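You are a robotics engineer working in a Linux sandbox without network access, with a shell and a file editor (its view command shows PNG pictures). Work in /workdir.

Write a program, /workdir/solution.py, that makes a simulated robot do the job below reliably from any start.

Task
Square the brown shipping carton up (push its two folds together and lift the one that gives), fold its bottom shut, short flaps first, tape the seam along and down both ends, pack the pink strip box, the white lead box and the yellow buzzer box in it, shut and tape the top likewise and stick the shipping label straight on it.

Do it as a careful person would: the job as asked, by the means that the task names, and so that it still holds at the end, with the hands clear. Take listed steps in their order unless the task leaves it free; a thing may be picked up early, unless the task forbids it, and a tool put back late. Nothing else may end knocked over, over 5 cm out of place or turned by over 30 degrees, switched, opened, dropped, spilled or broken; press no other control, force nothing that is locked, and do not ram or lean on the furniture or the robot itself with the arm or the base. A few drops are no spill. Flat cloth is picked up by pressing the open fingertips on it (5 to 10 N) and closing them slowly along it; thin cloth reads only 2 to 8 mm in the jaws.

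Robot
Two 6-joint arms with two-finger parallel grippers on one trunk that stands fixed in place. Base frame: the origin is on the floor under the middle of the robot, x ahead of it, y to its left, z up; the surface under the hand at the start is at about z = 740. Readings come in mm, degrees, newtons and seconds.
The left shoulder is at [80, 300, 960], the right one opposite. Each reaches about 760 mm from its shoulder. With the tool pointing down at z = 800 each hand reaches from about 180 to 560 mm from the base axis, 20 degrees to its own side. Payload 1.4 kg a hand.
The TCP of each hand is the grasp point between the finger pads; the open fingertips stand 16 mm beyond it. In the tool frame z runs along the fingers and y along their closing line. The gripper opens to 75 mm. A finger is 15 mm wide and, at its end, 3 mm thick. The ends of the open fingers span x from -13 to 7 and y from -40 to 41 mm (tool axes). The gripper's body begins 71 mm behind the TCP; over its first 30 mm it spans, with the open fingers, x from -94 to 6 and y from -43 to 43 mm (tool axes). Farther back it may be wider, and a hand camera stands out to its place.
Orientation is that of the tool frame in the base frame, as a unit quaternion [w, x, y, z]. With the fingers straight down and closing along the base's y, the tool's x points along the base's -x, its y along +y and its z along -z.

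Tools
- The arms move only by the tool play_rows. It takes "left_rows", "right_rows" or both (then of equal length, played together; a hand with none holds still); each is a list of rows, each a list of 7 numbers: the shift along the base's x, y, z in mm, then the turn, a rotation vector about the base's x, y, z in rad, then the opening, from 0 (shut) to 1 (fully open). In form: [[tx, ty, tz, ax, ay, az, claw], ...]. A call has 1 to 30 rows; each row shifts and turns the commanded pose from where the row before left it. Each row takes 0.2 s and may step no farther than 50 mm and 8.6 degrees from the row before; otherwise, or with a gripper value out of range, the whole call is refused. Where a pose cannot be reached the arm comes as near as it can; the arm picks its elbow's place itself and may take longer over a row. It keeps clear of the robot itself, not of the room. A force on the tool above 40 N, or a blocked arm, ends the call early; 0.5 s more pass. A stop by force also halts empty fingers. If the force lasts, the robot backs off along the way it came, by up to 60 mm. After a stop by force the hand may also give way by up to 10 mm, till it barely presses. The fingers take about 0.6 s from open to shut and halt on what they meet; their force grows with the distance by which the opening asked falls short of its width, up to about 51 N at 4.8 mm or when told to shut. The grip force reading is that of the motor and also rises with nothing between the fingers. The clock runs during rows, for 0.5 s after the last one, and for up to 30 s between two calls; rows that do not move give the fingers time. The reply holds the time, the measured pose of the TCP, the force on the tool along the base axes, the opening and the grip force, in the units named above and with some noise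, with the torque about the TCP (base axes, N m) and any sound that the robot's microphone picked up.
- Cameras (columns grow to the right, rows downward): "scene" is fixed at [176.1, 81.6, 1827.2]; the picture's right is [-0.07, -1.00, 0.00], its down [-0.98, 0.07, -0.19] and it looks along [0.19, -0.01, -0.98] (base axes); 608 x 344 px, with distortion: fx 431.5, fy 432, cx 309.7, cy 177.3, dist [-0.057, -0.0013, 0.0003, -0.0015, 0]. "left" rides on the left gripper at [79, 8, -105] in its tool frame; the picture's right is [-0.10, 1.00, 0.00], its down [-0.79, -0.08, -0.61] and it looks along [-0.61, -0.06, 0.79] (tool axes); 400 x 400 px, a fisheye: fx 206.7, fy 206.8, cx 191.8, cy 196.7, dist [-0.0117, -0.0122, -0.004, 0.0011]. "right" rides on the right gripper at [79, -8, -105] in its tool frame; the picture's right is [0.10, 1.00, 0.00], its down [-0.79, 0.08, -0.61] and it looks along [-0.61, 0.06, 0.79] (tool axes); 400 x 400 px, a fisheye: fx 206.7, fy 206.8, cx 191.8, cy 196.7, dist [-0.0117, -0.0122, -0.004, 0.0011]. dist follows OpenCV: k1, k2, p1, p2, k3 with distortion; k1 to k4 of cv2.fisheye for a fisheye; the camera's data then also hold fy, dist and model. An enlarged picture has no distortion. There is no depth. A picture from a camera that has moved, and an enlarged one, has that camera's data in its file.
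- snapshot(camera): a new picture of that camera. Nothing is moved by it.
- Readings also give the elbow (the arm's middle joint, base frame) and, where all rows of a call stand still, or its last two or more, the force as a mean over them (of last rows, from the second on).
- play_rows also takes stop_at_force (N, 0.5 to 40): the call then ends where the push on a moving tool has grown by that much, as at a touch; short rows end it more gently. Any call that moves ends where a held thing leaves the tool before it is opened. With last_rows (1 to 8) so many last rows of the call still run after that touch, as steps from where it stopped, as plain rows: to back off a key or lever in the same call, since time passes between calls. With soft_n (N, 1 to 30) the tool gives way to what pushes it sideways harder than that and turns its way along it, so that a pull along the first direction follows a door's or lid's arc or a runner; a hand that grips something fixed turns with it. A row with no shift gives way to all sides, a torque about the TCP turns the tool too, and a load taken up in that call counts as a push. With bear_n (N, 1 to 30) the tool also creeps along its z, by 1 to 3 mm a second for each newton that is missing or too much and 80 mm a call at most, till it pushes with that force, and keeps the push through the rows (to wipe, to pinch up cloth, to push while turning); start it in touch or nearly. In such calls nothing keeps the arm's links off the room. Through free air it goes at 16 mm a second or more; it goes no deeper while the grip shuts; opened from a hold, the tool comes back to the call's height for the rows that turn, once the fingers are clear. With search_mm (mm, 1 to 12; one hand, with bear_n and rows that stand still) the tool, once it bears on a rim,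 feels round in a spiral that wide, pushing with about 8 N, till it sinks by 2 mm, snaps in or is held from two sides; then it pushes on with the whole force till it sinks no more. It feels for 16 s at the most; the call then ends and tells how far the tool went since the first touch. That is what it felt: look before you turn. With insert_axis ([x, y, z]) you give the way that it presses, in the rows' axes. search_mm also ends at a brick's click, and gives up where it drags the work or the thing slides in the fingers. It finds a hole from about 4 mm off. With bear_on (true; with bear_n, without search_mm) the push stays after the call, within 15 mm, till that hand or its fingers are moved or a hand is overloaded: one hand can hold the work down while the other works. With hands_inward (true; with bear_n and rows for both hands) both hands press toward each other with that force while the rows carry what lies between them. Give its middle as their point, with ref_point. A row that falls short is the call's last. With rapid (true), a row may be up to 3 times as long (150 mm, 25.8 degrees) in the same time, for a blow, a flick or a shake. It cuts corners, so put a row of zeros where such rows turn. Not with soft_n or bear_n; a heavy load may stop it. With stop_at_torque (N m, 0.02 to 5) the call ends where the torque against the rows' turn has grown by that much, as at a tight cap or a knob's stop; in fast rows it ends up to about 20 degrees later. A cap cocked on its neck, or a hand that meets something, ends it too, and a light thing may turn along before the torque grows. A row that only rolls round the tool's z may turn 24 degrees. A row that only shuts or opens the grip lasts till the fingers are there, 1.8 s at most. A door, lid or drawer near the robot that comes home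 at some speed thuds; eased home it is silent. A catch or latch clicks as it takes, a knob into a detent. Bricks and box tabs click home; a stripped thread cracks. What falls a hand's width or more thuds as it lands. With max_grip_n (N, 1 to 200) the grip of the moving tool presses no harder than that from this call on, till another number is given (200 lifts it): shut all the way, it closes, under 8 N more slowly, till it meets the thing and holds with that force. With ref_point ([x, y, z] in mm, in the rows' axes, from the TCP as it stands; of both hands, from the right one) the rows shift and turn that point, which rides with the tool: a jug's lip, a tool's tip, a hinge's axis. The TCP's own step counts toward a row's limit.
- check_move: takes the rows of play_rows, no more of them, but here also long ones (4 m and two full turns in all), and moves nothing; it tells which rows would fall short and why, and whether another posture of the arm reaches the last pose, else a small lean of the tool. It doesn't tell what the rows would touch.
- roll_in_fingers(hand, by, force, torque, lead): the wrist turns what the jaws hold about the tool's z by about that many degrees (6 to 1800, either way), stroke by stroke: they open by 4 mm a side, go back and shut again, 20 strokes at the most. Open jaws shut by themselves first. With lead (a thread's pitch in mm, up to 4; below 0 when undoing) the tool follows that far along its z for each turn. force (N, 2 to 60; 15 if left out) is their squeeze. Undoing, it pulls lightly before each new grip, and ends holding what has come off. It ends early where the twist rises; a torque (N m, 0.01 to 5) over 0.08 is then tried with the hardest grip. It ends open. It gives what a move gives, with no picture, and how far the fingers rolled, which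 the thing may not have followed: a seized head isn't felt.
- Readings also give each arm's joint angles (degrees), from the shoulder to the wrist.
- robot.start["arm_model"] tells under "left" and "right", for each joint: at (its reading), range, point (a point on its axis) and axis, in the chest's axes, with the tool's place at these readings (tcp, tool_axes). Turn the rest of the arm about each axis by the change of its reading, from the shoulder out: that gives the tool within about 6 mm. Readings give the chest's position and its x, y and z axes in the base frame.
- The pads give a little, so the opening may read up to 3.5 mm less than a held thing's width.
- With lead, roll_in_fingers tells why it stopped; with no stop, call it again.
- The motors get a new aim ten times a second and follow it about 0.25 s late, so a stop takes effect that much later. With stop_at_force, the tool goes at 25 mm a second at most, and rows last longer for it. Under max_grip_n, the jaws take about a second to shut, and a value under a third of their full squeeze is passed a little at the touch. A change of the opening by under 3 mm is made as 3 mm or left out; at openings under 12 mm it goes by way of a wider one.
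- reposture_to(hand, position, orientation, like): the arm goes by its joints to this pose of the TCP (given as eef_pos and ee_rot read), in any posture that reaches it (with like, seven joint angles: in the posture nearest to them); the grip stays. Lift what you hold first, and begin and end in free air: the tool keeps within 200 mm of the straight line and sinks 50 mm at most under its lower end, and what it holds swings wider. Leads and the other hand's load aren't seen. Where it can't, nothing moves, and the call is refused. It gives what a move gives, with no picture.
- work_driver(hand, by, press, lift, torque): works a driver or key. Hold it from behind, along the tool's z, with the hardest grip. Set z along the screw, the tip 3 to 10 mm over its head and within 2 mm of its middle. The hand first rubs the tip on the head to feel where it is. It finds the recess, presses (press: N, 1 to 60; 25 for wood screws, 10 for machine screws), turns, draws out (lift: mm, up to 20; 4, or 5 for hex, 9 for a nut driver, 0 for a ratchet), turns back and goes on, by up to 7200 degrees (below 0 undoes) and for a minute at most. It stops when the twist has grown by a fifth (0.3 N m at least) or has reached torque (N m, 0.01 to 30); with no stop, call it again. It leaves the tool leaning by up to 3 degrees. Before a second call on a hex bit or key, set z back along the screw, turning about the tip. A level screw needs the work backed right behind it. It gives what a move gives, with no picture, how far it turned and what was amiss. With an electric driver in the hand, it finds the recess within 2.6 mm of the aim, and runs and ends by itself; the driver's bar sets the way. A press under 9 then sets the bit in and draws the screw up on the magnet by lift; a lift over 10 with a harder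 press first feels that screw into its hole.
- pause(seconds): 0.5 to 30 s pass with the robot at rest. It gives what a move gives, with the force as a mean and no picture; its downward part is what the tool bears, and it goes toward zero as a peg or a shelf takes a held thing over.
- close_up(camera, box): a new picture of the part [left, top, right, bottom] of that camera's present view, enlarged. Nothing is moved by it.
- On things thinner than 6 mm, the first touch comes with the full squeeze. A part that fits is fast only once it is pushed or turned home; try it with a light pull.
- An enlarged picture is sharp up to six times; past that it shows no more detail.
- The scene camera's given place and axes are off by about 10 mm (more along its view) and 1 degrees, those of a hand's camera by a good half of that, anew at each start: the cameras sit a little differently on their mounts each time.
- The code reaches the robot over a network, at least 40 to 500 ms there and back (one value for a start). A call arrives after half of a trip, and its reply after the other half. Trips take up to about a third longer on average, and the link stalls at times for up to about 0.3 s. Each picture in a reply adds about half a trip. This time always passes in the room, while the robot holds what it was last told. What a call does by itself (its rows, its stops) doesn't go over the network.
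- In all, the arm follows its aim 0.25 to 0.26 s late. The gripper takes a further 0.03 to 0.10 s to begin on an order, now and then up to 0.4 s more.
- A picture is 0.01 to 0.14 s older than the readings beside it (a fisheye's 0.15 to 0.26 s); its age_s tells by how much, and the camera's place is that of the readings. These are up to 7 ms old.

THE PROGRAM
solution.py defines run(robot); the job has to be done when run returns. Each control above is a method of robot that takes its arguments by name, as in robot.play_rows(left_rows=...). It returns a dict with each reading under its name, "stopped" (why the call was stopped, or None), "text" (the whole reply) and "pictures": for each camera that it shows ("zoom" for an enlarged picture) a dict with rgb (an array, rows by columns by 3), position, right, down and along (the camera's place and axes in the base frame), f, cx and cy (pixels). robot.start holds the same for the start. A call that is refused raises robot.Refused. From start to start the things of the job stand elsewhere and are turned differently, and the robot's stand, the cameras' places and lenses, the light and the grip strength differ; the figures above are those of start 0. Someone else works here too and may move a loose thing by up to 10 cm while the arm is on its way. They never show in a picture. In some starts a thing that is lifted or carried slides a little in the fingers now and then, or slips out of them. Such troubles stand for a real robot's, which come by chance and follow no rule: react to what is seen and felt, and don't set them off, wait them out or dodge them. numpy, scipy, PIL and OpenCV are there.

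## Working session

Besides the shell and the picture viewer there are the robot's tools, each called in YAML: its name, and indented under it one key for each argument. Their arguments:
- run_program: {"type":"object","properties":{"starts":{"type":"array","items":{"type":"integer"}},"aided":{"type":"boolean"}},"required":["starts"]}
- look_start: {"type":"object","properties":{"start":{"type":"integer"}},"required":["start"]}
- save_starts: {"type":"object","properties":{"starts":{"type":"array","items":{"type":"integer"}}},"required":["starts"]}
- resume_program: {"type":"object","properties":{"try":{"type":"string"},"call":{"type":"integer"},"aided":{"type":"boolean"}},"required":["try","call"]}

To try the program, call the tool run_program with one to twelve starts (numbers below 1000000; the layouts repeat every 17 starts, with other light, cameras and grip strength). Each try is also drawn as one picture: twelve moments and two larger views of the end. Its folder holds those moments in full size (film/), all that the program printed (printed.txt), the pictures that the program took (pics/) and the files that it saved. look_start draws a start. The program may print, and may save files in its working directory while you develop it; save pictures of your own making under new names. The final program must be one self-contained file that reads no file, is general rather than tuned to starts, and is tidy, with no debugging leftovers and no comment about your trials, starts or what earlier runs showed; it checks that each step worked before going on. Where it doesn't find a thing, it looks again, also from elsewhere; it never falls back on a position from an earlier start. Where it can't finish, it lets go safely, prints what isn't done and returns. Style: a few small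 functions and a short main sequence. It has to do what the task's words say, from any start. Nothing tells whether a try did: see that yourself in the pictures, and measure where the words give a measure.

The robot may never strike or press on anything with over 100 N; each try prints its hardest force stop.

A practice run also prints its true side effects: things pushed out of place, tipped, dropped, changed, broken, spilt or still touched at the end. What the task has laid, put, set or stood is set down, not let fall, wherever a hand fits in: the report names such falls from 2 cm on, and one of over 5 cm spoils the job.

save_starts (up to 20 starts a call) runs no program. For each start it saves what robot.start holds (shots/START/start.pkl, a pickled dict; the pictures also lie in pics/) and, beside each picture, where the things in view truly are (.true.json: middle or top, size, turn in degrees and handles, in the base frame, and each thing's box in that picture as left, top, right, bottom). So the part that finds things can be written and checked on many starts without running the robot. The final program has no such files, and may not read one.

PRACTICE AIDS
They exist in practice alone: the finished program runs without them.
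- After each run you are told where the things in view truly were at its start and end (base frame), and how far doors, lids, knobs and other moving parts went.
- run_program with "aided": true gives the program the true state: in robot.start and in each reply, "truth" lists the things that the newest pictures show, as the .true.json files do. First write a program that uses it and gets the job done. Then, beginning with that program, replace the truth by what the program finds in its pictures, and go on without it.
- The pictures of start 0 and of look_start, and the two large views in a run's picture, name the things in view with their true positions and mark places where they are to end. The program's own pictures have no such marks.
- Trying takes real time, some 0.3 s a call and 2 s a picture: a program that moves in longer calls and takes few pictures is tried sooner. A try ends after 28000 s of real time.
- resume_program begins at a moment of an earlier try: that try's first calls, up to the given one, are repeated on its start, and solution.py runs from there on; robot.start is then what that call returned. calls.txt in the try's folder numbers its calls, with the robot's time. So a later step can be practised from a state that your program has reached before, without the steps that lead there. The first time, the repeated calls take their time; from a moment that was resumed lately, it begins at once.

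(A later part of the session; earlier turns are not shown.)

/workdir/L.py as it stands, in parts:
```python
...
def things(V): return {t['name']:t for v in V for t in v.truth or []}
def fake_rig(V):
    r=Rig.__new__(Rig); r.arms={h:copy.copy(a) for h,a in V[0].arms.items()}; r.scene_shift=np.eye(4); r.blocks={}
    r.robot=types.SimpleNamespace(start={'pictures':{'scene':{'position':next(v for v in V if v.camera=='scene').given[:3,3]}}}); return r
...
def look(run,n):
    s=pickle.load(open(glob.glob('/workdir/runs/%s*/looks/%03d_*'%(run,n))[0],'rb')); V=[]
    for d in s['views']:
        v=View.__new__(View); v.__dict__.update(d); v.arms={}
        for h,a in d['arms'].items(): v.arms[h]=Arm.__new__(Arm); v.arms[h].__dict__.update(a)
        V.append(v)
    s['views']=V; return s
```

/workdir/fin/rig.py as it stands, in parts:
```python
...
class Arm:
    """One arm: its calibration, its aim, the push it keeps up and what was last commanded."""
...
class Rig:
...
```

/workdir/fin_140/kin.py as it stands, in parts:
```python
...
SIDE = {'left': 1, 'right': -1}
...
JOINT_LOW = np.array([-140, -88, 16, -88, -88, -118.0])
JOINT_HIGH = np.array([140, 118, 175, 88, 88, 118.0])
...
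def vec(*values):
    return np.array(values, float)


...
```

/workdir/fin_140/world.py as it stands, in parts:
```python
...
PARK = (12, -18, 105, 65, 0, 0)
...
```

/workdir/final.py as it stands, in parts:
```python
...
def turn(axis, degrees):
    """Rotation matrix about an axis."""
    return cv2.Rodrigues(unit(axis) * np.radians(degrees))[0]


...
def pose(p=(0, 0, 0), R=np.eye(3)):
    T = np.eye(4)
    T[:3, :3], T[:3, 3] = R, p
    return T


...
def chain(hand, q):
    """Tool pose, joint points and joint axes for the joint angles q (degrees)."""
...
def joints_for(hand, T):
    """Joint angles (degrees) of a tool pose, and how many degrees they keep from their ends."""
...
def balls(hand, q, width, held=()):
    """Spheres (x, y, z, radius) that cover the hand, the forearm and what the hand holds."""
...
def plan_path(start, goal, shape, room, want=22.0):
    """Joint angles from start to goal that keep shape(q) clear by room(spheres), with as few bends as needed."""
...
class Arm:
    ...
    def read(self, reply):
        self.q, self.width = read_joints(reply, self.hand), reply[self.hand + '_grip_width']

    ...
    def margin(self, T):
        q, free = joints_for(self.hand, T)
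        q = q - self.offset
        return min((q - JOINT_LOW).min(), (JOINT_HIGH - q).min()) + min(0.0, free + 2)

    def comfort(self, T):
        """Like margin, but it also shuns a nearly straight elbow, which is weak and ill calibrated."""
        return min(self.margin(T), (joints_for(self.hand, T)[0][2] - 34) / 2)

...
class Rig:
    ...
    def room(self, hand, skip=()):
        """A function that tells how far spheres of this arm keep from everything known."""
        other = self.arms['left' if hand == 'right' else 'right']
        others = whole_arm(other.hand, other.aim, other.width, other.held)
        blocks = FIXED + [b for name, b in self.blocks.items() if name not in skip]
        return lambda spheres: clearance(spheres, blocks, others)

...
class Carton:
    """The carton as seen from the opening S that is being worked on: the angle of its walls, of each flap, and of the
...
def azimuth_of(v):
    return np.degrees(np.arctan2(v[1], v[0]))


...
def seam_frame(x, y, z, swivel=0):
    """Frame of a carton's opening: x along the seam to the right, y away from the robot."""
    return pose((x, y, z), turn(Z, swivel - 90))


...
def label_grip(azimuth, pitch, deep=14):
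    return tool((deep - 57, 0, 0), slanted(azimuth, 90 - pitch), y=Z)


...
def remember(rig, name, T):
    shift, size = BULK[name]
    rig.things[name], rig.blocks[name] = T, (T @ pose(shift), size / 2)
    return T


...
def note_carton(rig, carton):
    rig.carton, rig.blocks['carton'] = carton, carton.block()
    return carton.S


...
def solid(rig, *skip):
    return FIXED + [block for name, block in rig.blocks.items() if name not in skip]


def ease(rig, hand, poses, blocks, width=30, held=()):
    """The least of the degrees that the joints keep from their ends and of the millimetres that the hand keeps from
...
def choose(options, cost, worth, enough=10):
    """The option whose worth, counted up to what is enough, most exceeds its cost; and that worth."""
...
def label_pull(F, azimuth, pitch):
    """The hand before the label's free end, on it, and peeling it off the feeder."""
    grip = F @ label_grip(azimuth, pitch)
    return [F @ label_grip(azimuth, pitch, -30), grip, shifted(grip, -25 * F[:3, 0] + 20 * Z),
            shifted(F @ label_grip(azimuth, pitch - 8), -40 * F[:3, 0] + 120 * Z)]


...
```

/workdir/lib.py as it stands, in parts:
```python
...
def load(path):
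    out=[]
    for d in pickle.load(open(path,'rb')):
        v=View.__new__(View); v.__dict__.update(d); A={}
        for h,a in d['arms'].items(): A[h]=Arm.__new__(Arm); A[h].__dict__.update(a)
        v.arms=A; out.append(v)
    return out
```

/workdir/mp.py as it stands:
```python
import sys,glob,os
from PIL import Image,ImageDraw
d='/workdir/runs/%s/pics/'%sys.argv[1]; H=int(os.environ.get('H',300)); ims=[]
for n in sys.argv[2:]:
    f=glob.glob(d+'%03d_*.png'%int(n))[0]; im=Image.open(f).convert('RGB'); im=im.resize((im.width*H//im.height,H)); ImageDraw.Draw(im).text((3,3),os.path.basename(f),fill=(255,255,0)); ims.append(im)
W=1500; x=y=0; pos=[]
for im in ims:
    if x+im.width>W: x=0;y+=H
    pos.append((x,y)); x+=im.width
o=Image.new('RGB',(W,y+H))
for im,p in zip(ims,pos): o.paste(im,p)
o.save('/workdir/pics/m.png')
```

```bash
cd /workdir; grep -n "spy\|short\|#" runs/147_start2006/log.txt | awk '/#/ || /short/ || (NR%2==0)' | sed -n 14,75p | sed 's/ tip 0//; s/n=[-0-9]* //; s/ r=[-0-9]*//' | cut -c1-175
```

```text
27:   #34 t282 slr [412.3  13.1 918. ] yaw -0.9 w=41 f=0 l=0 fit 0.44 | off [ 1.1 -3. ] 0.4  tip 0
30:     spy  36 [411.2  16.1 916.8] yaw -1.3 w=42 f=0 l=0 L [-179.    6.   53.] [5. 1. 1.] R [99. 54. 43.] [ 2. -0.  2.]
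32:     spy  38 [410.7  15.7 916.8] yaw -1.1 w=43 f=0 l=0 L [-158.  -21.   10.] [4. 2. 0.] R [99. 54. 43.] [ 2. -1.  2.]
34:     spy  40 [410.5  15.7 916.8] yaw -1.3 w=43 f=0 l=0 L [-148.  -27.  -20.] [ 3.  1. -2.] R [99. 54. 43.] [2. 1. 2.]
36:     spy  42 [398.9   4.2 916.8] yaw -1.0 w=55 f=0 l=1 L [-132.  -51.  -16.] [ 5.  3. -0.] R [88. 64. 44.] [1. 1. 2.]
38:     spy  44 [383.6 -29.4 916.8] yaw -0.7 w=82 f=-0 l=1 L [-124.  -61.  -19.] [4. 2. 0.] R [54. 78. 44.] [ 1. -0.  2.]
40:     spy  46 [386.4 -62.8 916.8] yaw -0.9 w=108 f=-0 l=3 L [-109.  -69.  -19.] [-5.  5. -1.] R [21. 75. 43.] [ 3. -1.  1.]
42:     spy  48 [389.6 -69.  916.8] yaw -1.6 w=112 f=-0 l=1 L [-103.  -57.  -11.] [-1.  0. -2.] R [16. 73. 43.] [ 2. -2.  2.]
44:     spy  50 [385.1 -40.9 916.9] yaw -1.7 w=90 f=-0 l=1 L [-136.  -36.    2.] [-1. -2. -2.] R [44. 78. 43.] [ 2. -0.  2.]
46:     spy  52 [384.9 -40.7 916.9] yaw -1.7 w=90 f=-0 l=1 L [-182.  -30.    8.] [-5. -1. -2.] R [44. 79. 43.] [ 2. -1.  2.]
47:   #53 t312 slr [386.1 -42.5 918. ] yaw -0.4 w=89 f=0 l=0 fit 0.41 | off [ 1.2 -1.8] 1.3  tip 0
49:     spy  54 [384.9 -40.7 916.9] yaw -1.7 w=90 f=-0 l=1 L [-165.   11.   31.] [-3.  1. -1.] R [45. 78. 43.] [ 2. -0.  2.]
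51:     spy  56 [384.9 -40.7 916.9] yaw -1.7 w=90 f=-0 l=1 L [-153.   56.   61.] [-0.  1.  1.] R [45. 78. 43.] [ 2. -2.  2.]
53:     spy  58 [384.6 -40.7 916.9] yaw -1.6 w=90 f=-0 l=1 L [-148.   56.   62.] [ 3. -2.  1.] R [45. 79. 43.] [ 2. -1.  1.]
54:   #59 t321 slr [386.  -41.6 918. ] yaw -0.7 w=90 f=0 l=-3 fit 0.42 | off [ 1.4 -0.8] 1.0 l-4 tip 0
55:     spy  60 [384.4 -40.7 916.8] yaw -1.7 w=90 f=-0 l=1 L [-150.   53.   50.] [ 5. -2.  2.] R [44. 78. 43.] [ 2. -0.  1.]
57:     spy  62 [384.4 -40.7 916.8] yaw -1.7 w=90 f=-0 l=1 L [-146.   60.   57.] [-4.  2. -1.] R [44. 78. 43.] [ 2. -1.  2.]
59:     spy  64 [384.4 -40.7 916.8] yaw -1.7 w=90 f=-0 l=2 L [-121.   61.   60.] [-4.  4. -2.] R [44. 78. 43.] [ 2. -0.  1.]
61:     spy  66 [384.4 -40.7 916.8] yaw -1.7 w=90 f=-0 l=13 L [-105.   63.   61.] [-4.  6. -1.] R [45. 79. 43.] [ 2. -2.  2.]
63:     spy  68 [384.4 -41.  916.8] yaw -1.8 w=90 f=-0 l=27 L [-86.  61.  57.] [-5.  7. -0.] R [45. 79. 43.] [ 2. -2.  2.]
65:     spy  70 [384.3 -41.2 916.8] yaw -1.7 w=89 f=-0 l=40 L [-72.  60.  48.] [1. 4. 4.] R [45. 78. 43.] [ 1. -1.  1.]
67:    short by -2
69:     spy  73 [382.6 -41.1 916.8] yaw -1.5 w=89 f=-0 l=54 L [-60.  60.  41.] [3. 0. 4.] R [45. 79. 44.] [ 2. -1.  2.]
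71:     spy  75 [381.2 -39.6 916.8] yaw -1.6 w=88 f=-1 l=69 L [-54.  52.  26.] [ 6. -2.  5.] R [47. 79. 43.] [ 0. -2.  3.]
73:     spy  77 [380.2 -38.9 916.8] yaw -1.6 w=87 f=-1 l=83 L [-52.  46.  12.] [ 6. -2.  6.] R [48. 79. 43.] [ 2. -0.  2.]
75:     spy  79 [379.7 -38.7 916.8] yaw -1.5 w=88 f=-1 l=116 L [-57.   5. -20.] [ 2. -1.  3.] R [47. 79. 43.] [ 2. -2.  2.]
76:   short t352 l at [386.3  30.9 906.7] err [-0.6 -1.2  5.8] 1.0deg F [ 2.1 -1.3  3.3] w 0.0
77:     spy  80 [379.7 -38.5 916.8] yaw -1.5 w=88 f=-1 l=93 L [-56.   5.  -5.] [-0. -1. -0.] R [48. 79. 43.] [ 3. -1.  4.]
79:     spy  82 [380.  -38.5 916.8] yaw -1.7 w=88 f=-1 l=61 L [-89.   8.  35.] [-0. -1. -2.] R [47. 79. 43.] [ 2. -2.  1.]
81:     spy  84 [380.  -38.5 916.8] yaw -1.7 w=88 f=-1 l=61 L [-135.   15.   62.] [-1. -1. -2.] R [47. 79. 43.] [ 3. -1.  2.]
83:   #86 t364 slr [381.6 -39.3 918. ] yaw -0.7 w=88 f=0 l=60 fit 0.54 | off [ 1.7 -0.8] 1.0  tip 0
85:     spy  88 [380.  -38.5 916.8] yaw -1.7 w=88 f=-1 l=61 L [-155.   76.   60.] [-3. -0.  0.] R [47. 79. 44.] [ 2. -1.  0.]
87:     spy  90 [380.  -38.5 916.8] yaw -1.7 w=88 f=-1 l=61 L [-140.   80.   65.] [4. 1. 0.] R [47. 79. 44.] [ 2. -1.  3.]
89:     spy  92 [380.  -38.5 916.8] yaw -1.7 w=88 f=-1 l=61 L [-142.   77.   68.] [ 2.  1. -1.] R [47. 79. 44.] [ 2. -0.  2.]
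90:   #93 t374 slr [382.3 -39.6 918. ] yaw -1.1 w=88 f=3 l=60 fit 0.45 | off [ 2.4 -1.1] 0.5  tip 0
91:     spy  94 [379.7 -38.5 916.8] yaw -1.5 w=88 f=-1 l=61 L [-123.   76.   63.] [5. 2. 1.] R [47. 79. 43.] [ 1. -1.  2.]
93:     spy  96 [379.7 -38.2 916.8] yaw -1.5 w=88 f=-1 l=61 L [-87.  79.  52.] [4. 1. 0.] R [47. 79. 43.] [ 2. -0.  2.]
95:     spy  98 [379.7 -38.2 916.8] yaw -1.5 w=88 f=-1 l=61 L [-87.  80.  52.] [-2.  1. -2.] R [47. 79. 43.] [ 1. -0.  2.]
97:     spy  100 [383.1 -36.3 917.1] yaw -2.3 w=87 f=-0 l=61 L [-86.  77.  57.] [-0.  1. -0.] R [48. 78. 43.] [ 1. -1.  2.]
100:     spy  102 [383.9 -36.9 917.1] yaw -1.9 w=87 f=-1 l=61 L [-86.  77.  56.] [1. 0. 0.] R [59. 76. 66.] [ 3. -0.  2.]
102:     spy  104 [383.9 -37.2 917.2] yaw -1.7 w=87 f=-1 l=61 L [-85.  77.  56.] [0. 0. 0.] R [130.  63.  88.] [4. 0. 2.]
104:     spy  106 [384.1 -37.5 917.3] yaw -1.7 w=87 f=-1 l=61 L [-86.  77.  56.] [1. 1. 0.] R [151.  51.  71.] [-5. -1. -3.]
106:     spy  108 [384.2 -37.6 917.4] yaw -1.7 w=87 f=-1 l=61 L [-86.  77.  56.] [ 0.  0. -0.] R [156.  58.  65.] [ 0.  0. -0.]
107:   #109 t399 slr [386.  -37.2 918. ] yaw -2.3 w=86 f=3 l=60 fit 0.37 | off [1.8 0.4] -0.6  tip 0
108:     spy  110 [384.2 -37.7 917.4] yaw -1.7 w=87 f=-1 l=61 L [-86.  77.  57.] [1. 1. 0.] R [157.  55.  51.] [4. 0. 1.]
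110:     spy  112 [384.2 -37.7 917.5] yaw -1.6 w=87 f=-1 l=61 L [-86.  77.  57.] [ 1. -1.  1.] R [155.  57.  52.] [4. 1. 0.]
112:     spy  114 [384.3 -37.7 917.5] yaw -1.6 w=87 f=-1 l=61 L [-85.  77.  57.] [ 2.  0. -0.] R [137.  59.  57.] [-4. -2. -2.]
114:     spy  116 [384.4 -37.8 917.6] yaw -1.6 w=87 f=-1 l=61 L [-86.  77.  56.] [1. 0. 1.] R [115.  60.  58.] [-4. -4. -2.]
116:     spy  118 [385.9 -34.8 917.7] yaw -1.0 w=86 f=-1 l=61 L [-85.  77.  56.] [-3.  2.  1.] R [104.  59.  58.] [-4. -5. -1.]
118:     spy  120 [385.9 -34.3 917.7] yaw -0.9 w=86 f=-1 l=61 L [-85.  78.  57.] [-3.  2. -0.] R [83. 61. 54.] [ 1. -5.  2.]
120:     spy  122 [385.9 -34.2 917.7] yaw -1.0 w=87 f=-1 l=61 L [-85.  77.  56.] [-2.  2.  0.] R [75. 61. 48.] [ 1. -3.  4.]
121:    short by -4
122:     spy  123 [384.9 -34.2 917.7] yaw -1.0 w=87 f=-1 l=61 L [-85.  78.  57.] [-2.  1. -1.] R [72. 62. 50.] [ 1. -2.  4.]
124:     spy  125 [384.1 -34.2 917.7] yaw -1.2 w=87 f=-1 l=61 L [-85.  78.  57.] [-2.  1. -0.] R [68. 50. 35.] [ 3. -1.  6.]
126:     spy  127 [383.9 -34.3 917.7] yaw -1.4 w=87 f=-1 l=61 L [-86.  77.  57.] [-1.  2. -0.] R [63. 48. 25.] [ 4. -1.  9.]
128:     spy  129 [380.1 -36.5 917.8] yaw -1.7 tip 1 w=87 f=-2 l=61 L [-87.  78.  56.] [-2.  1.  0.] R [ 61.  18. -12.] [-0.  2.  5.]
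130:   short t433 r at [ 378.5 -112.   899.1] err [-4.2  3.1 -1.8] 1.0deg F [-0.4  2.3  3.8] w 0.0
132:     spy  132 [381.1 -36.8 918. ] yaw -1.3 w=87 f=-2 l=61 L [-86.  79.  57.] [-1. -1. -0.] R [70.  1. 21.] [-0.  2. -2.]
134:     spy  134 [381.1 -36.8 918.1] yaw -1.4 tip 1 w=87 f=-2 l=61 L [-86.  79.  56.] [-1. -0. -2.] R [119.   9.  48.] [-1.  0. -1.]
136:     spy  136 [381.2 -36.7 918.1] yaw -1.5 tip 1 w=87 f=-2 l=61 L [-86.  79.  57.] [-2. -0. -1.] R [155.  14.  71.] [-4.  2. -2.]
137:   #137 t444 slr [383.5 -35.7 918. ] yaw -1.8 w=87 f=3 l=60 fit 0.37 | off [2.2 1. ] -0.3 f+5 tip 1
```

```bash
cd /workdir && sed -n '/^== 11/,$p' runs/145_start2006/log.txt | cut -c1-170 | head -22; awk '{print $1,$2,$4}' runs/146_start3026/calls.txt | sed -n '1020,1151p' | awk '{printf "%s:%s ", $1, substr($3,1,2)}'; echo; ls runs/146_start3026/pics | grep png | sort -n | tail -32 | tr '\n' ' '; cat L.py | head -30
```

```text
== 11 stick_label call 1137 t1342
label grip (40, 38)
site (0, 0, -10) worth 10
shy 1
   #104 t1352 slr [ 353.9 -166.4  843. ] yaw 34.3 tip 0 w=92 n=90 f=90 l=89 r=89 fit 0.32 | off [0.  1.6] -0.7  tip 0
   slid t1364 l at [480.8 127.2 822.5] err [-1.5  7.1 -3.1] 1.7deg F [-0.9  7.7  2.9] w 55.2
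   slid t1364 r at [329.  -89.  826.7] err [ 12.6 -12.1  -2.4] 4.6deg F [ -3.3 -11.    7.2] w 57.0
STOP stopped in row 4 (right hand): the held thing left the tool; the commanded pose is now the measured one [] []
   #105 t1368 slr [411.5  10.2 843. ] yaw -8.0 tip 0 w=92 n=90 f=90 l=89 r=89 fit 0.35 | off [ 0.1 -0.2] -0.6  tip 0
    label score 2.49
   #106 t1380 label [ 600. -253.] -13 err [-1.4  1. ] 1.0 ['s', 'r']
     label up (array([234., 176.,  63.]), 'yaw', np.float64(-0.563235012281325), 'tilt', 41) w 0.3
   #108 t1397 slr [411.5  10.1 843. ] yaw -7.4 tip 0 w=92 n=90 f=90 l=89 r=89 fit 0.46 | off [ 0.  -0.2] 0.0  tip 0
     label over (array([-14., -20.,  80.]), 'yaw', np.float64(89.80834874864632), 'tilt', 50) w 0.3
camera left (-100, 15, 40, 230) 10 0.97
    skew -1.9 clear 0.93 strong 12.3
     label laid (array([ -3., -33.,  20.]), 'yaw', np.float64(88.80834874864632), 'tilt', 23) w 0.3
    skew 0.2 clear 0.92 strong 12.6
     label laid (array([ -4., -33.,  20.]), 'yaw', np.float64(90.80834874864632), 'tilt', 22) w 0.3
   dab t1429 l at [373.3  57.4 862.2] err [-9.3 -9.   5.7] 4.5deg F [-3.9  1.  12.2] w 0.0
   dab t1440 l at [384.6  24.6 861.6] err [ 7.1 -2.2  5.1] 2.9deg F [ 0.2 -0.1  9.9] w 0.0
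   dab t1444 l at [379.6 -18.  861.9] err [ 7.5 -3.1  5.5] 2.2deg F [0.2 0.9 9.9] w 0.0
1020:pl 1021:cl 1022:pa 1023:sn 1024:pl 1025:pl 1026:pl 1027:pl 1028:pl 1029:pl 1030:pl 1031:pl 1032:pl 1033:pl 1034:pl 1035:pl 1036:pl 1037:cl 1038:pa 1039:sn 1040:pl 1041:pl 1042:pl 1043:pl 1044:pl 1045:pl 1046:pl 1047:pl 1048:pl 1049:pl 1050:pl 1051:pl 1052:pl 1053:pl 1054:pl 1055:pl 1056:pl 1057:pl 1058:cl 1059:pa 1060:sn 1061:pl 1062:pl 1063:pl 1064:pl 1065:pl 1066:cl 1067:pa 1068:sn 1069:sn 1070:pl 1071:pl 1072:pl 1073:pl 1074:pl 1075:pl 1076:pl 1077:pl 1078:pl 1079:cl 1080:pa 1081:sn 1082:sn 1083:pl 1084:pl 1085:pl 1086:pl 1087:pl 1088:cl 1089:pa 1090:sn 1091:pl 1092:pl 1093:pl 1094:pl 1095:pl 1096:pl 1097:pa 1098:sn 1099:pl 1100:pl 1101:pl 1102:pl 1103:pl 1104:pl 1105:pl 1106:pl 1107:cl 1108:pa 1109:sn 1110:sn 1111:cl 1112:sn 1113:pl 1114:pl 1115:pl 1116:pl 1117:pl 1118:pl 1119:pl 1120:pl 1121:pl 1122:cl 1123:pa 1124:sn 1125:sn 1126:cl 1127:sn 1128:pl 1129:pl 1130:pl 1131:pl 1132:pl 1133:pl 1134:pl 1135:pl 1136:pl 1137:cl 1138:pa 1139:sn 1140:sn 1141:cl 1142:sn 1143:pl 1144:pl 1145:pl 1146:pl 1147:pl 1148:pl 1149:pl 1150:pl 1151:pl 
1073_left.png 1074_right.png 1079_zoom.png 1081_right.png 1095_zoom.png 1097_right.png 1116_zoom.png 1118_right.png 1124_zoom.png 1126_left.png 1127_right.png 1137_zoom.png 1139_left.png 1140_right.png 1147_zoom.png 1149_right.png 1157_right.png 1166_zoom.png 1168_left.png 1169_right.png 1170_zoom.png 1171_right.png 1181_zoom.png 1183_left.png 1184_right.png 1185_zoom.png 1186_right.png 1196_zoom.png 1198_left.png 1199_right.png 1200_zoom.png 1201_right.png import sys,pickle,glob,json,os,time,re,types
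def log(*a): print(*a)
for _f in os.environ.get('MODS','kin cam plan rig mask cal see things carton hands').split():
    if os.path.exists('/workdir/fin/%s.py'%_f): exec(compile(re.sub(r'^from [a-z]+ import \*$','',open('/workdir/fin/%s.py'%_f).read(),flags=re.M),'/workdir/fin/%s.py'%_f,'exec'))
np.set_printoptions(precision=2,suppress=True,linewidth=200)
_l=open('/workdir/lib.py').read(); exec(_l[_l.index('def lastrun'):_l.index('HP=')]); exec(_l[_l.index('def load'):])
def layout(n):
    T={}
    for f in glob.glob('/workdir/shots/%d/pics/*.true.json'%(n%17)):
        for t in json.load(open(f))['things']: T[t['name']]=t
    return T
def things(V): return {t['name']:t for v in V for t in v.truth or []}
def fake_rig(V):
    r=Rig.__new__(Rig); r.arms={h:copy.copy(a) for h,a in V[0].arms.items()}; r.scene_shift=np.eye(4); r.blocks={}
    r.robot=types.SimpleNamespace(start={'pictures':{'scene':{'position':next(v for v in V if v.camera=='scene').given[:3,3]}}}); return r
def calviews(d):
    V=load(d+'/cal.pkl'); Ts,P,errs,sh=pickle.load(open(d+'/fit.pkl','rb')); rig=fake_rig(V); rig.scene_shift=sh
    for v in V:
        for h,a in v.arms.items(): a.offset,a.mount=errs[h]
        rig.correct(v)
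    G=pose(R=turn(Z,(errs['left'][0][0]+errs['right'][0][0])/2))
    return V,P,G
CAL=sorted(glob.glob('/workdir/runs/09[89]_*')+['/workdir/runs/097_start%d'%n for n in (1,5,8)],key=lambda d:int(d.split('start')[1]))
def look(run,n):
    s=pickle.load(open(glob.glob('/workdir/runs/%s*/looks/%03d_*'%(run,n))[0],'rb')); V=[]
    for d in s['views']:
        v=View.__new__(View); v.__dict__.update(d); v.arms={}
        for h,a in d['arms'].items(): v.arms[h]=Arm.__new__(Arm); v.arms[h].__dict__.update(a)
        V.append(v)
    s['views']=V; return s
```

View /workdir/runs/146_start3026/film.png

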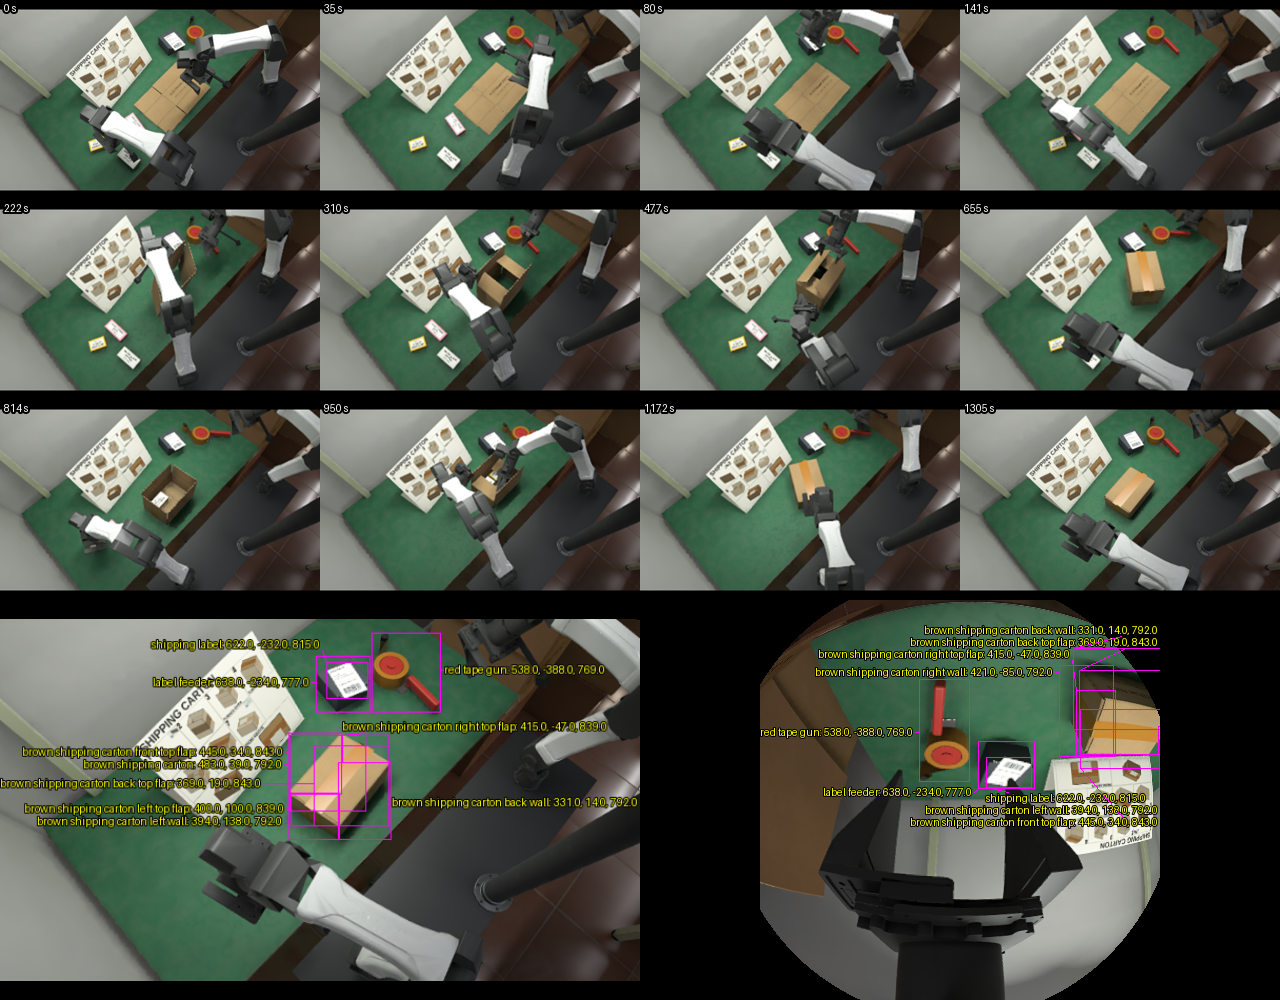

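```bash
cd /workdir && H=330 python3 mp.py 146_start3026 1118 1127 1140 1149 1157 1169 ; sed -n '1058,1106p' runs/146_start3026/calls.txt | awk '{printf "%s:%s:%s ", $1,$2, substr($4,1,2)}'; grep -n "def find_label" -A22 fin/things.py
```

```text
1058:1208.4:cl 1059:1209.5:pa 1060:1209.5:sn 1061:1212.1:pl 1062:1215.9:pl 1063:1216.7:pl 1064:1217.7:pl 1065:1218.4:pl 1066:1218.5:cl 1067:1219.6:pa 1068:1219.7:sn 1069:1219.8:sn 1070:1221.2:pl 1071:1222.0:pl 1072:1222.8:pl 1073:1223.6:pl 1074:1224.8:pl 1075:1228.4:pl 1076:1229.2:pl 1077:1229.9:pl 1078:1231.5:pl 1079:1231.6:cl 1080:1232.7:pa 1081:1232.8:sn 1082:1232.9:sn 1083:1237.1:pl 1084:1242.2:pl 1085:1243.0:pl 1086:1243.8:pl 1087:1244.6:pl 1088:1244.7:cl 1089:1245.8:pa 1090:1245.8:sn 1091:1247.9:pl 1092:1248.7:pl 1093:1249.4:pl 1094:1250.2:pl 1095:1251.2:pl 1096:1254.9:pl 1097:1255.9:pa 1098:1256.0:sn 1099:1257.0:pl 1100:1257.7:pl 1101:1259.3:pl 1102:1260.5:pl 1103:1261.3:pl 1104:1262.2:pl 1105:1263.6:pl 1106:1266.6:pl 148:def find_label(rig, views, near):
149-    """The label's middle, with x from its free end into the feeder."""
150-    grid = area(LABEL_HEIGHT, near, rig.edge)
151-    feeder = overhead(views, {'grey': 2, 'white': -2}, grid)
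152-    T, score = best_place(grid, [(overhead(views, PAPER, grid), oblong(LABEL, 14), 85), (feeder, oblong((118, 118), 0, (25, 0)), 110)], range(0, 360, 8))
153-    log('    label score %.2f' % score)  #D
154-    if score > 1.5:
155-        return fit_outline(views, T, [block(LABEL)], PAPER, (10, 10, 6, 4))
156-
157-
158-FINDERS = {'flat': find_flat, 'gun': find_gun, 'label': find_label, **{name: partial(find_box, name=name) for name in BOXES}}
```

View /workdir/pics/m.png

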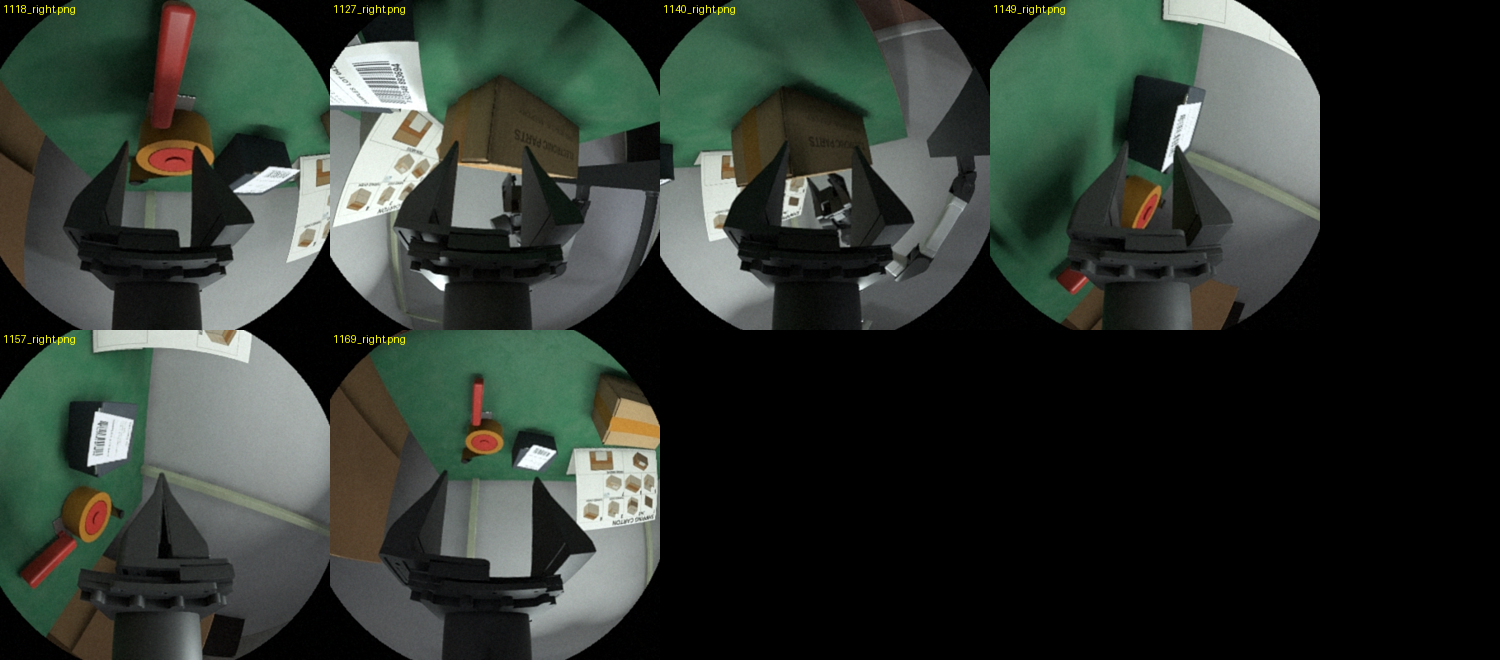

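```bash
cd /workdir && cat > lg.py <<'E'
import os
os.environ['MODS']='kin cam plan rig mask cal see things carton hands track world handle fold job'; exec(open('/workdir/L.py').read())
s=look('145_start2006',106); V=s['views']; rig=fake_rig(V); arm=rig.arms['right']
print('offset',arm.offset)
for F in (pose((600,-253,815),turn(Z,-13)),pose((609,-256,815),turn(Z,-21))):
    print('F',F[:3,3],azimuth_of(F[:3,0]))
    for pitch in (14,22,30,38,46,54):
        print(pitch,' '.join('%4.0f'%min(arm.comfort(T) for T in label_pull(F,az,pitch)) for az in range(-40,81,10)))
    for az,p in ((40,38),(0,30),(50,30),(20,46)):
        print(az,p,[ (joints_for('right',T)[0].round(), round(joints_for('right',T)[1])) for T in label_pull(F,az,p)[1::2]])
print(JOINT_LOW,JOINT_HIGH)
E
python3 lg.py; grep -h "label grip" runs/145*/log.txt | tr '\n' ' '; grep -n "def labellog" -A6 fin/dev.py | cut -c1-300
```

```text
offset [-2.64 -0.67  0.16  2.7   0.36  0.54]
F [ 600. -253.  815.] -13.0
14  -68  -11    8    1   -6  -11   -9   -2    5   15   27   17    8
22  -80  -32   -1   10   13   10   11   16   23   34   30   21   15
30  -83  -43  -11    6   15   24   30   34   41   41   35   27   21
38  -83  -49  -19    2   13   23   32   39   42   38   33   27   19
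46  -82  -51  -23    0   12   22   32   41   38   35   30   24   17
54  -81  -51  -25   -1   11   22   32   37   34   31   27   21   15
40 38 [(array([ -7.,  36., 118., -21.,  26.,  68.]), 50), (array([ -7.,  12., 128., -15.,  29.,  71.]), 47)]
0 30 [(array([  9.,  35., 134., -48., -19., 101.]), 17), (array([ 13.,   8., 144., -38., -24., 100.]), 18)]
50 30 [(array([-10.,  42., 115., -27.,  39.,  62.]), 49), (array([-11.,  19., 127., -24.,  44.,  67.]), 44)]
20 46 [(array([  0.,  31., 120., -15.,   5.,  85.]), 33), (array([  1.,   6., 129.,  -7.,   4.,  87.]), 31)]
F [ 609. -256.  815.] -21.0
14 -121  -55   -5   10    3   -3   -5   -3    1    9   19   27   16
22 -117  -70  -25    1   12   15   13   14   19   26   37   30   21
30 -120  -76  -37   -7    7   17   25   31   37   42   38   33   26
38 -118  -77  -44  -15    4   15   24   32   40   40   36   30   24
46 -112  -77  -47  -19    2   13   23   33   39   36   32   27   21
54 -107  -76  -47  -21    1   12   23   33   35   32   28   24   18
40 38 [(array([ -4.,  36., 120., -25.,  18.,  75.]), 43), (array([ -3.,  12., 130., -19.,  19.,  79.]), 39)]
0 30 [(array([ 13.,  37., 129., -41., -29., 108.]), 10), (array([ 18.,  12., 138., -32., -36., 107.]), 11)]
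50 30 [(array([ -8.,  41., 119., -34.,  31.,  70.]), 48), (array([ -7.,  17., 130., -31.,  33.,  75.]), 43)]
20 46 [(array([  3.,  32., 119., -15.,  -3.,  93.]), 25), (array([  6.,   7., 127.,  -6.,  -6.,  94.]), 24)]
[-140.  -88.   16.  -88.  -88. -118.] [140. 118. 175.  88.  88. 118.]
label grip (0, 30) label grip (0, 30) label grip (0, 46) label grip (0, 30) label grip (20, 30) label grip (0, 30) label grip (40, 38) label grip (0, 30) label grip (20, 30) label grip (0, 30) label grip (0, 38) label grip (0, 30) 98:def labellog(rig,tag):
99-    V,T=peek(rig,'right','scene'); keep('label_'+tag,V,S=rig.carton.S); t=T.get('shipping label'); R=rig.arms['right']
100-    log('     label',tag,t and (apply(inv(rig.carton.S)@DEV['G'],t['centre']).round(),'yaw',t['yaw']+yaw_of(DEV['G'])-yaw_of(rig.carton.S),'tilt',t.get('tilt')),'w',R.width)
101-def pack_state(rig):
102-    d={k:v for k,v in rig.__dict__.items() if k not in('mishaps','robot','arms','scene','carton','reply','last_seen')}
103-    return dict(rig=d,arms={h:a.__dict__ for h,a in rig.arms.items()},scene=rig.scene and {k:v for k,v in rig.scene.__dict__.items() if k not in('arms','colours','free')},carton=rig.carton and (rig.carton.S,rig.carton.angles),dev=dict(DEV))
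104-def run_dev(robot):
```

```bash
cd /workdir && cat fin/plan.py | sed -n 1,80p; grep -n "def joints_for" -A32 fin/kin.py; sed -n 104,123p fin/dev.py | cut -c1-330
```

```text
from kin import *

TABLE = 740.0
FIXED = [(pose((0, 0, TABLE - 200)), (2000, 2000, 200)), (pose((0, 0, 672)), (182, 480, 200)),
         (pose((60, 300, 900)), (62, 62, 85)), (pose((60, -300, 900)), (62, 62, 85)), (pose((-40, 0, 1300)), (40, 70, 500))]


def balls(hand, q, width, held=()):
    """Spheres (x, y, z, radius) that cover the hand, the forearm and what the hand holds."""
    T, points, _ = chain(hand, q)
    finger = [(-3, 2, 9, 8), (-7, 6, -12, 13), (-10, 12, -38, 17), (-38, 10, -45, 15), (-10, 24, -72, 20), (-72, 16, -72, 20)]
    own = [(x, s * (y + width / 2), z, r) for x, y, z, r in finger for s in (1, -1)]
    own += [(x, y, -86, 21) for x in (-9, -44, -79) for y in (-28, 28)]
    own += [(79, 8 * SIDE[hand], -105, 22), (38, 0, -118, 14), (-44, 0, -130, 38), (-85, 0, -125, 26)]
    own = np.array(own + list(held), float)
    own[:, :3] = apply(T, own[:, :3])
    arm = [np.r_[points[4], 40]] + [np.r_[points[3] + s * (points[2] - points[3]), 40] for s in (0, 0.25, 0.5, 0.75, 1)]
    return np.vstack([own, arm])


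def whole_arm(hand, T, width, held=()):
    """Spheres that also cover the upper arm, for the other arm to keep clear of."""
    q = joints_for(hand, T)[0]
    points = chain(hand, q)[1]
    return np.vstack([balls(hand, q, width, held)] + [np.r_[points[1] + s * (points[2] - points[1]), 40] for s in (0, 0.25, 0.5, 0.75)])


def clearance(spheres, blocks, others=None):
    """Least distance of spheres from blocks (pose, half sizes) and from other spheres."""
    least = np.inf
    for T, half in blocks:
        d = np.abs((spheres[:, :3] - T[:3, 3]) @ T[:3, :3]) - half
        least = min(least, (np.linalg.norm(d.clip(0), axis=1) + d.max(1).clip(None, 0) - spheres[:, 3]).min())
    if others is not None:
        apart = np.linalg.norm(spheres[:, None, :3] - others[:, :3], axis=2) - spheres[:, 3:] - others[:, 3]
        least = min(least, apart.min() - 10)
    return least


def plan_path(start, goal, shape, room, want=22.0):
    """Joint angles from start to goal that keep shape(q) clear by room(spheres), with as few bends as needed."""
    ends = [(shape(q), room(shape(q))) for q in (start, goal)]

    def steps(a, b):
        return np.linspace(a, b, int(np.abs(b - a).max() / 3) + 2)[1:]

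    def slack(way, floor):
        least = 0.0
        for q in way[np.argsort(np.arange(len(way)) * 0.618 % 1)]:
            s = shape(q)
            need = min([want] + [free - 2 + 0.12 * np.abs(s - end).max() for end, free in ends])
            least = min(least, room(s) - need)
            if least <= floor:
                break
        return least
    random = np.random.default_rng(0)
    high = vec((start[0] + goal[0]) / 2, -5, 80, 50, 0, (start[5] + goal[5]) / 2)
    best, score = None, -np.inf
    for k in range(500):
        shares = [(), (0.5,), (0.15, 0.85)][min(k, 1 + k % 2)]
        lift, wide = random.uniform(0, min(1, 0.15 + k / 60)), min(35, 4 + k / 6)
        vias = [start + s * (goal - start) for s in shares]
        vias = [np.clip(q + lift * (high - q) + random.normal(0, wide, 6) * (1, .6, .8, 1, 1, 1), JOINT_LOW + 6, JOINT_HIGH - 6) for q in vias]
        corners = [start] + vias + [goal]
        way = np.vstack([steps(a, b) for a, b in zip(corners, corners[1:])])
        free = slack(way, score)
        if free > score:
            best, score = way, free
        if score >= 0:
            break
    return best, score
110:def joints_for(hand, T):
111-    """Joint angles (degrees) of a tool pose, and how many degrees they keep from their ends."""
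112-    R = T[:3, :3]
113-    wrist = apply(T, WRIST_IN_TOOL) - arm_base(hand)
114-    slew = np.arctan2(wrist[1], wrist[0])
115-    out, across = vec(np.cos(slew), np.sin(slew), 0), vec(-np.sin(slew), np.cos(slew), 0)
116-    swing = np.arcsin(np.clip(R[:, 2] @ across, -1, 1))
117-    pitch = np.arctan2(R[:, 2] @ out, R[2, 2]) % (2 * np.pi)
118-    r, z = wrist @ out - 20 - WRIST_LINK * np.sin(pitch), wrist[2] - WRIST_LINK * np.cos(pitch)
119-    c = (r * r + z * z - UPPER_ARM ** 2 - FOREARM ** 2) / (2 * UPPER_ARM * FOREARM)
120-    bend = np.arccos(np.clip(c, -1, 1))
121-    shoulder = np.arctan2(r, z) - np.arctan2(FOREARM * np.sin(bend), UPPER_ARM + FOREARM * np.cos(bend))
122-    elbow = bend + FOREARM_BEND
123-    hinge = -np.cos(pitch) * out + np.sin(pitch) * Z
124-    roll = np.arctan2(hinge @ R[:, 1], -hinge @ R[:, 0])
125-    q = np.degrees([slew, shoulder, elbow, pitch - shoulder - elbow, swing, roll])
126-    return q, min((q - JOINT_LOW).min(), (JOINT_HIGH - q).min()) - 100 * max(0.0, c - 1)
127-
128-
129-def read_pose(reply, hand):
130-    w, x, y, z = reply[hand + '_ee_rot']
131-    return pose(reply[hand + '_eef_pos'], Rotation.from_quat([x, y, z, w]).as_matrix())
132-
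133-
134-def read_joints(reply, hand):
135-    a, s = reply[hand + '_joint angles'], SIDE[hand]
136-    return vec(-s * a[0], a[1], a[3], a[4], s * (a[5] - 90), -s * a[6])
def run_dev(robot):
    rig=Rig(Counted(robot)); first=0; RIG.append(rig)
    if RESUME:
        s=pickle.load(open('/workdir/runs/%s/ck%02d.pkl'%RESUME,'rb')); first=RESUME[1]; rig.__dict__.update(s['rig']); DEV.update(s['dev'])
        for h in SIDE: rig.arms[h].__dict__.update(s['arms'][h])
        rig.scene=View.__new__(View); rig.scene.__dict__.update(s['scene']); rig.last_seen=rig.carton=s['carton'] and Carton(s['carton'][0],**s['carton'][1])
    try:
        for k,(step,_) in enumerate(STEPS):
            if first<=k<=LAST:
                DEV['step']='%02d_%s'%(k,step.__name__); log('== %d %s call %d t%.0f'%(k,step.__name__,DEV['n'],rig.reply['time'])); pickle.dump(pack_state(rig),open('ck%02d.pkl'%k,'wb')); attempt(rig,step)
        log('DONE t%.0f'%rig.reply['time']); pickle.dump(pack_state(rig),open('ck%02d.pkl'%(min(LAST,len(STEPS))+1),'wb')); log('call',DEV['n'])
    except Failed as e: log('FAILED',e,'call',DEV['n'])
    except Exception: log('CRASH',traceback.format_exc()[-900:])
run=run_dev

def tiplog(rig,h,S,tag):
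    a=rig.arms[h]; T=inv(S)@a.at(); s=''
    if h=='right':
        c=true_carton(truths([rig.look('scene')]),rig.carton,DEV['G']); s=c and 'true tip %s %s'%(apply(inv(c.S)@a.at(),TIP).round(),show(c))
    log('    tip',tag,apply(T,TIP).round(),'roll %.0f'%np.degrees(np.arcsin(T[2,1])),'F',(S[:3,:3].T@a.force).round(),s)
```

```bash
cd /workdir && cat > lg.py <<'E'
import os
os.environ['MODS']='kin cam plan rig mask cal see things carton hands track world handle fold job'; exec(open('/workdir/L.py').read())
s=pickle.load(open('/workdir/runs/145_start2006/ck11.pkl','rb'))
rig=Rig.__new__(Rig); rig.__dict__.update(s['rig']); rig.arms={}
for h in SIDE:
    a=rig.arms[h]=Arm.__new__(Arm); a.__dict__.update(s['arms'][h]); side=SIDE[h]
    a.aim=chain(h, vec(*PARK) * (side, 1, 1, 1, side, side))[0]; a.width=75
note_carton(rig,Carton(seam_frame(405,27,843,7),**s['carton'][1]))
arm=rig.arms['right']
for F in (pose((600,-253,815),turn(Z,-13)),pose((609,-256,815),turn(Z,-21)),pose((615,-256,815),turn(Z,-21))):
    remember(rig,'label',F)
    ways = itertools.product(range(-40, 41, 10), (30, 22, 38, 46))
    way,v = choose(ways, lambda w: 0.1 * abs(w[0]) + 0.2 * abs(w[1] - 30), lambda w: ease(rig, 'right', label_pull(rig.things['label'], *w), solid(rig, 'label'), 40))
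    goal=F@label_grip(*way,-30)
    path, free = plan_path(joints_for('right', arm.aim)[0], joints_for('right', goal)[0], lambda q: balls('right', q, 75, arm.held), rig.room('right'))
    print(way,v,free,min(arm.margin(chain('right',q)[0]) for q in path), joints_for('right',goal))
E
python3 lg.py; sed -n '1106,1151p' runs/146_start3026/calls.txt | awk '{printf "%s:%s:%s ", $1,$2, substr($4,1,2)}'; ls runs/146_start3026; H=300 python3 mp.py 146_start3026 1147 1166 1170 1171 1186
```

```text
(0, 30) 10 0.0 15.410151924007991 (array([ 12.01,  31.34, 144.18, -53.02, -21.47, 103.13]), np.float64(14.872270430568577))
(10, 30) 10 0.0 16.532018924401072 (array([ 12.04,  32.63, 141.01, -51.54, -19.81, 102.01]), np.float64(15.994137430961658))
(10, 30) 10 0.0 16.659383107212378 (array([ 11.82,  33.2 , 139.56, -50.7 , -19.62, 101.88]), np.float64(16.121501613772963))
1106:1266.6:pl 1107:1266.7:cl 1108:1267.8:pa 1109:1267.9:sn 1110:1268.0:sn 1111:1269.7:cl 1112:1269.8:sn 1113:1270.9:pl 1114:1271.7:pl 1115:1272.5:pl 1116:1274.1:pl 1117:1275.3:pl 1118:1276.5:pl 1119:1277.3:pl 1120:1278.9:pl 1121:1280.1:pl 1122:1280.2:cl 1123:1281.3:pa 1124:1281.3:sn 1125:1281.5:sn 1126:1283.1:cl 1127:1283.2:sn 1128:1284.3:pl 1129:1285.1:pl 1130:1285.9:pl 1131:1287.4:pl 1132:1288.6:pl 1133:1289.4:pl 1134:1290.2:pl 1135:1291.7:pl 1136:1292.7:pl 1137:1292.8:cl 1138:1293.9:pa 1139:1294.0:sn 1140:1294.1:sn 1141:1295.9:cl 1142:1296.0:sn 1143:1297.0:pl 1144:1297.8:pl 1145:1298.6:pl 1146:1300.2:pl 1147:1301.3:pl 1148:1302.1:pl 1149:1302.9:pl 1150:1304.5:pl 1151:1305.4:pl calls.txt
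film
film.png
pics
printed.txt
solution.py
```

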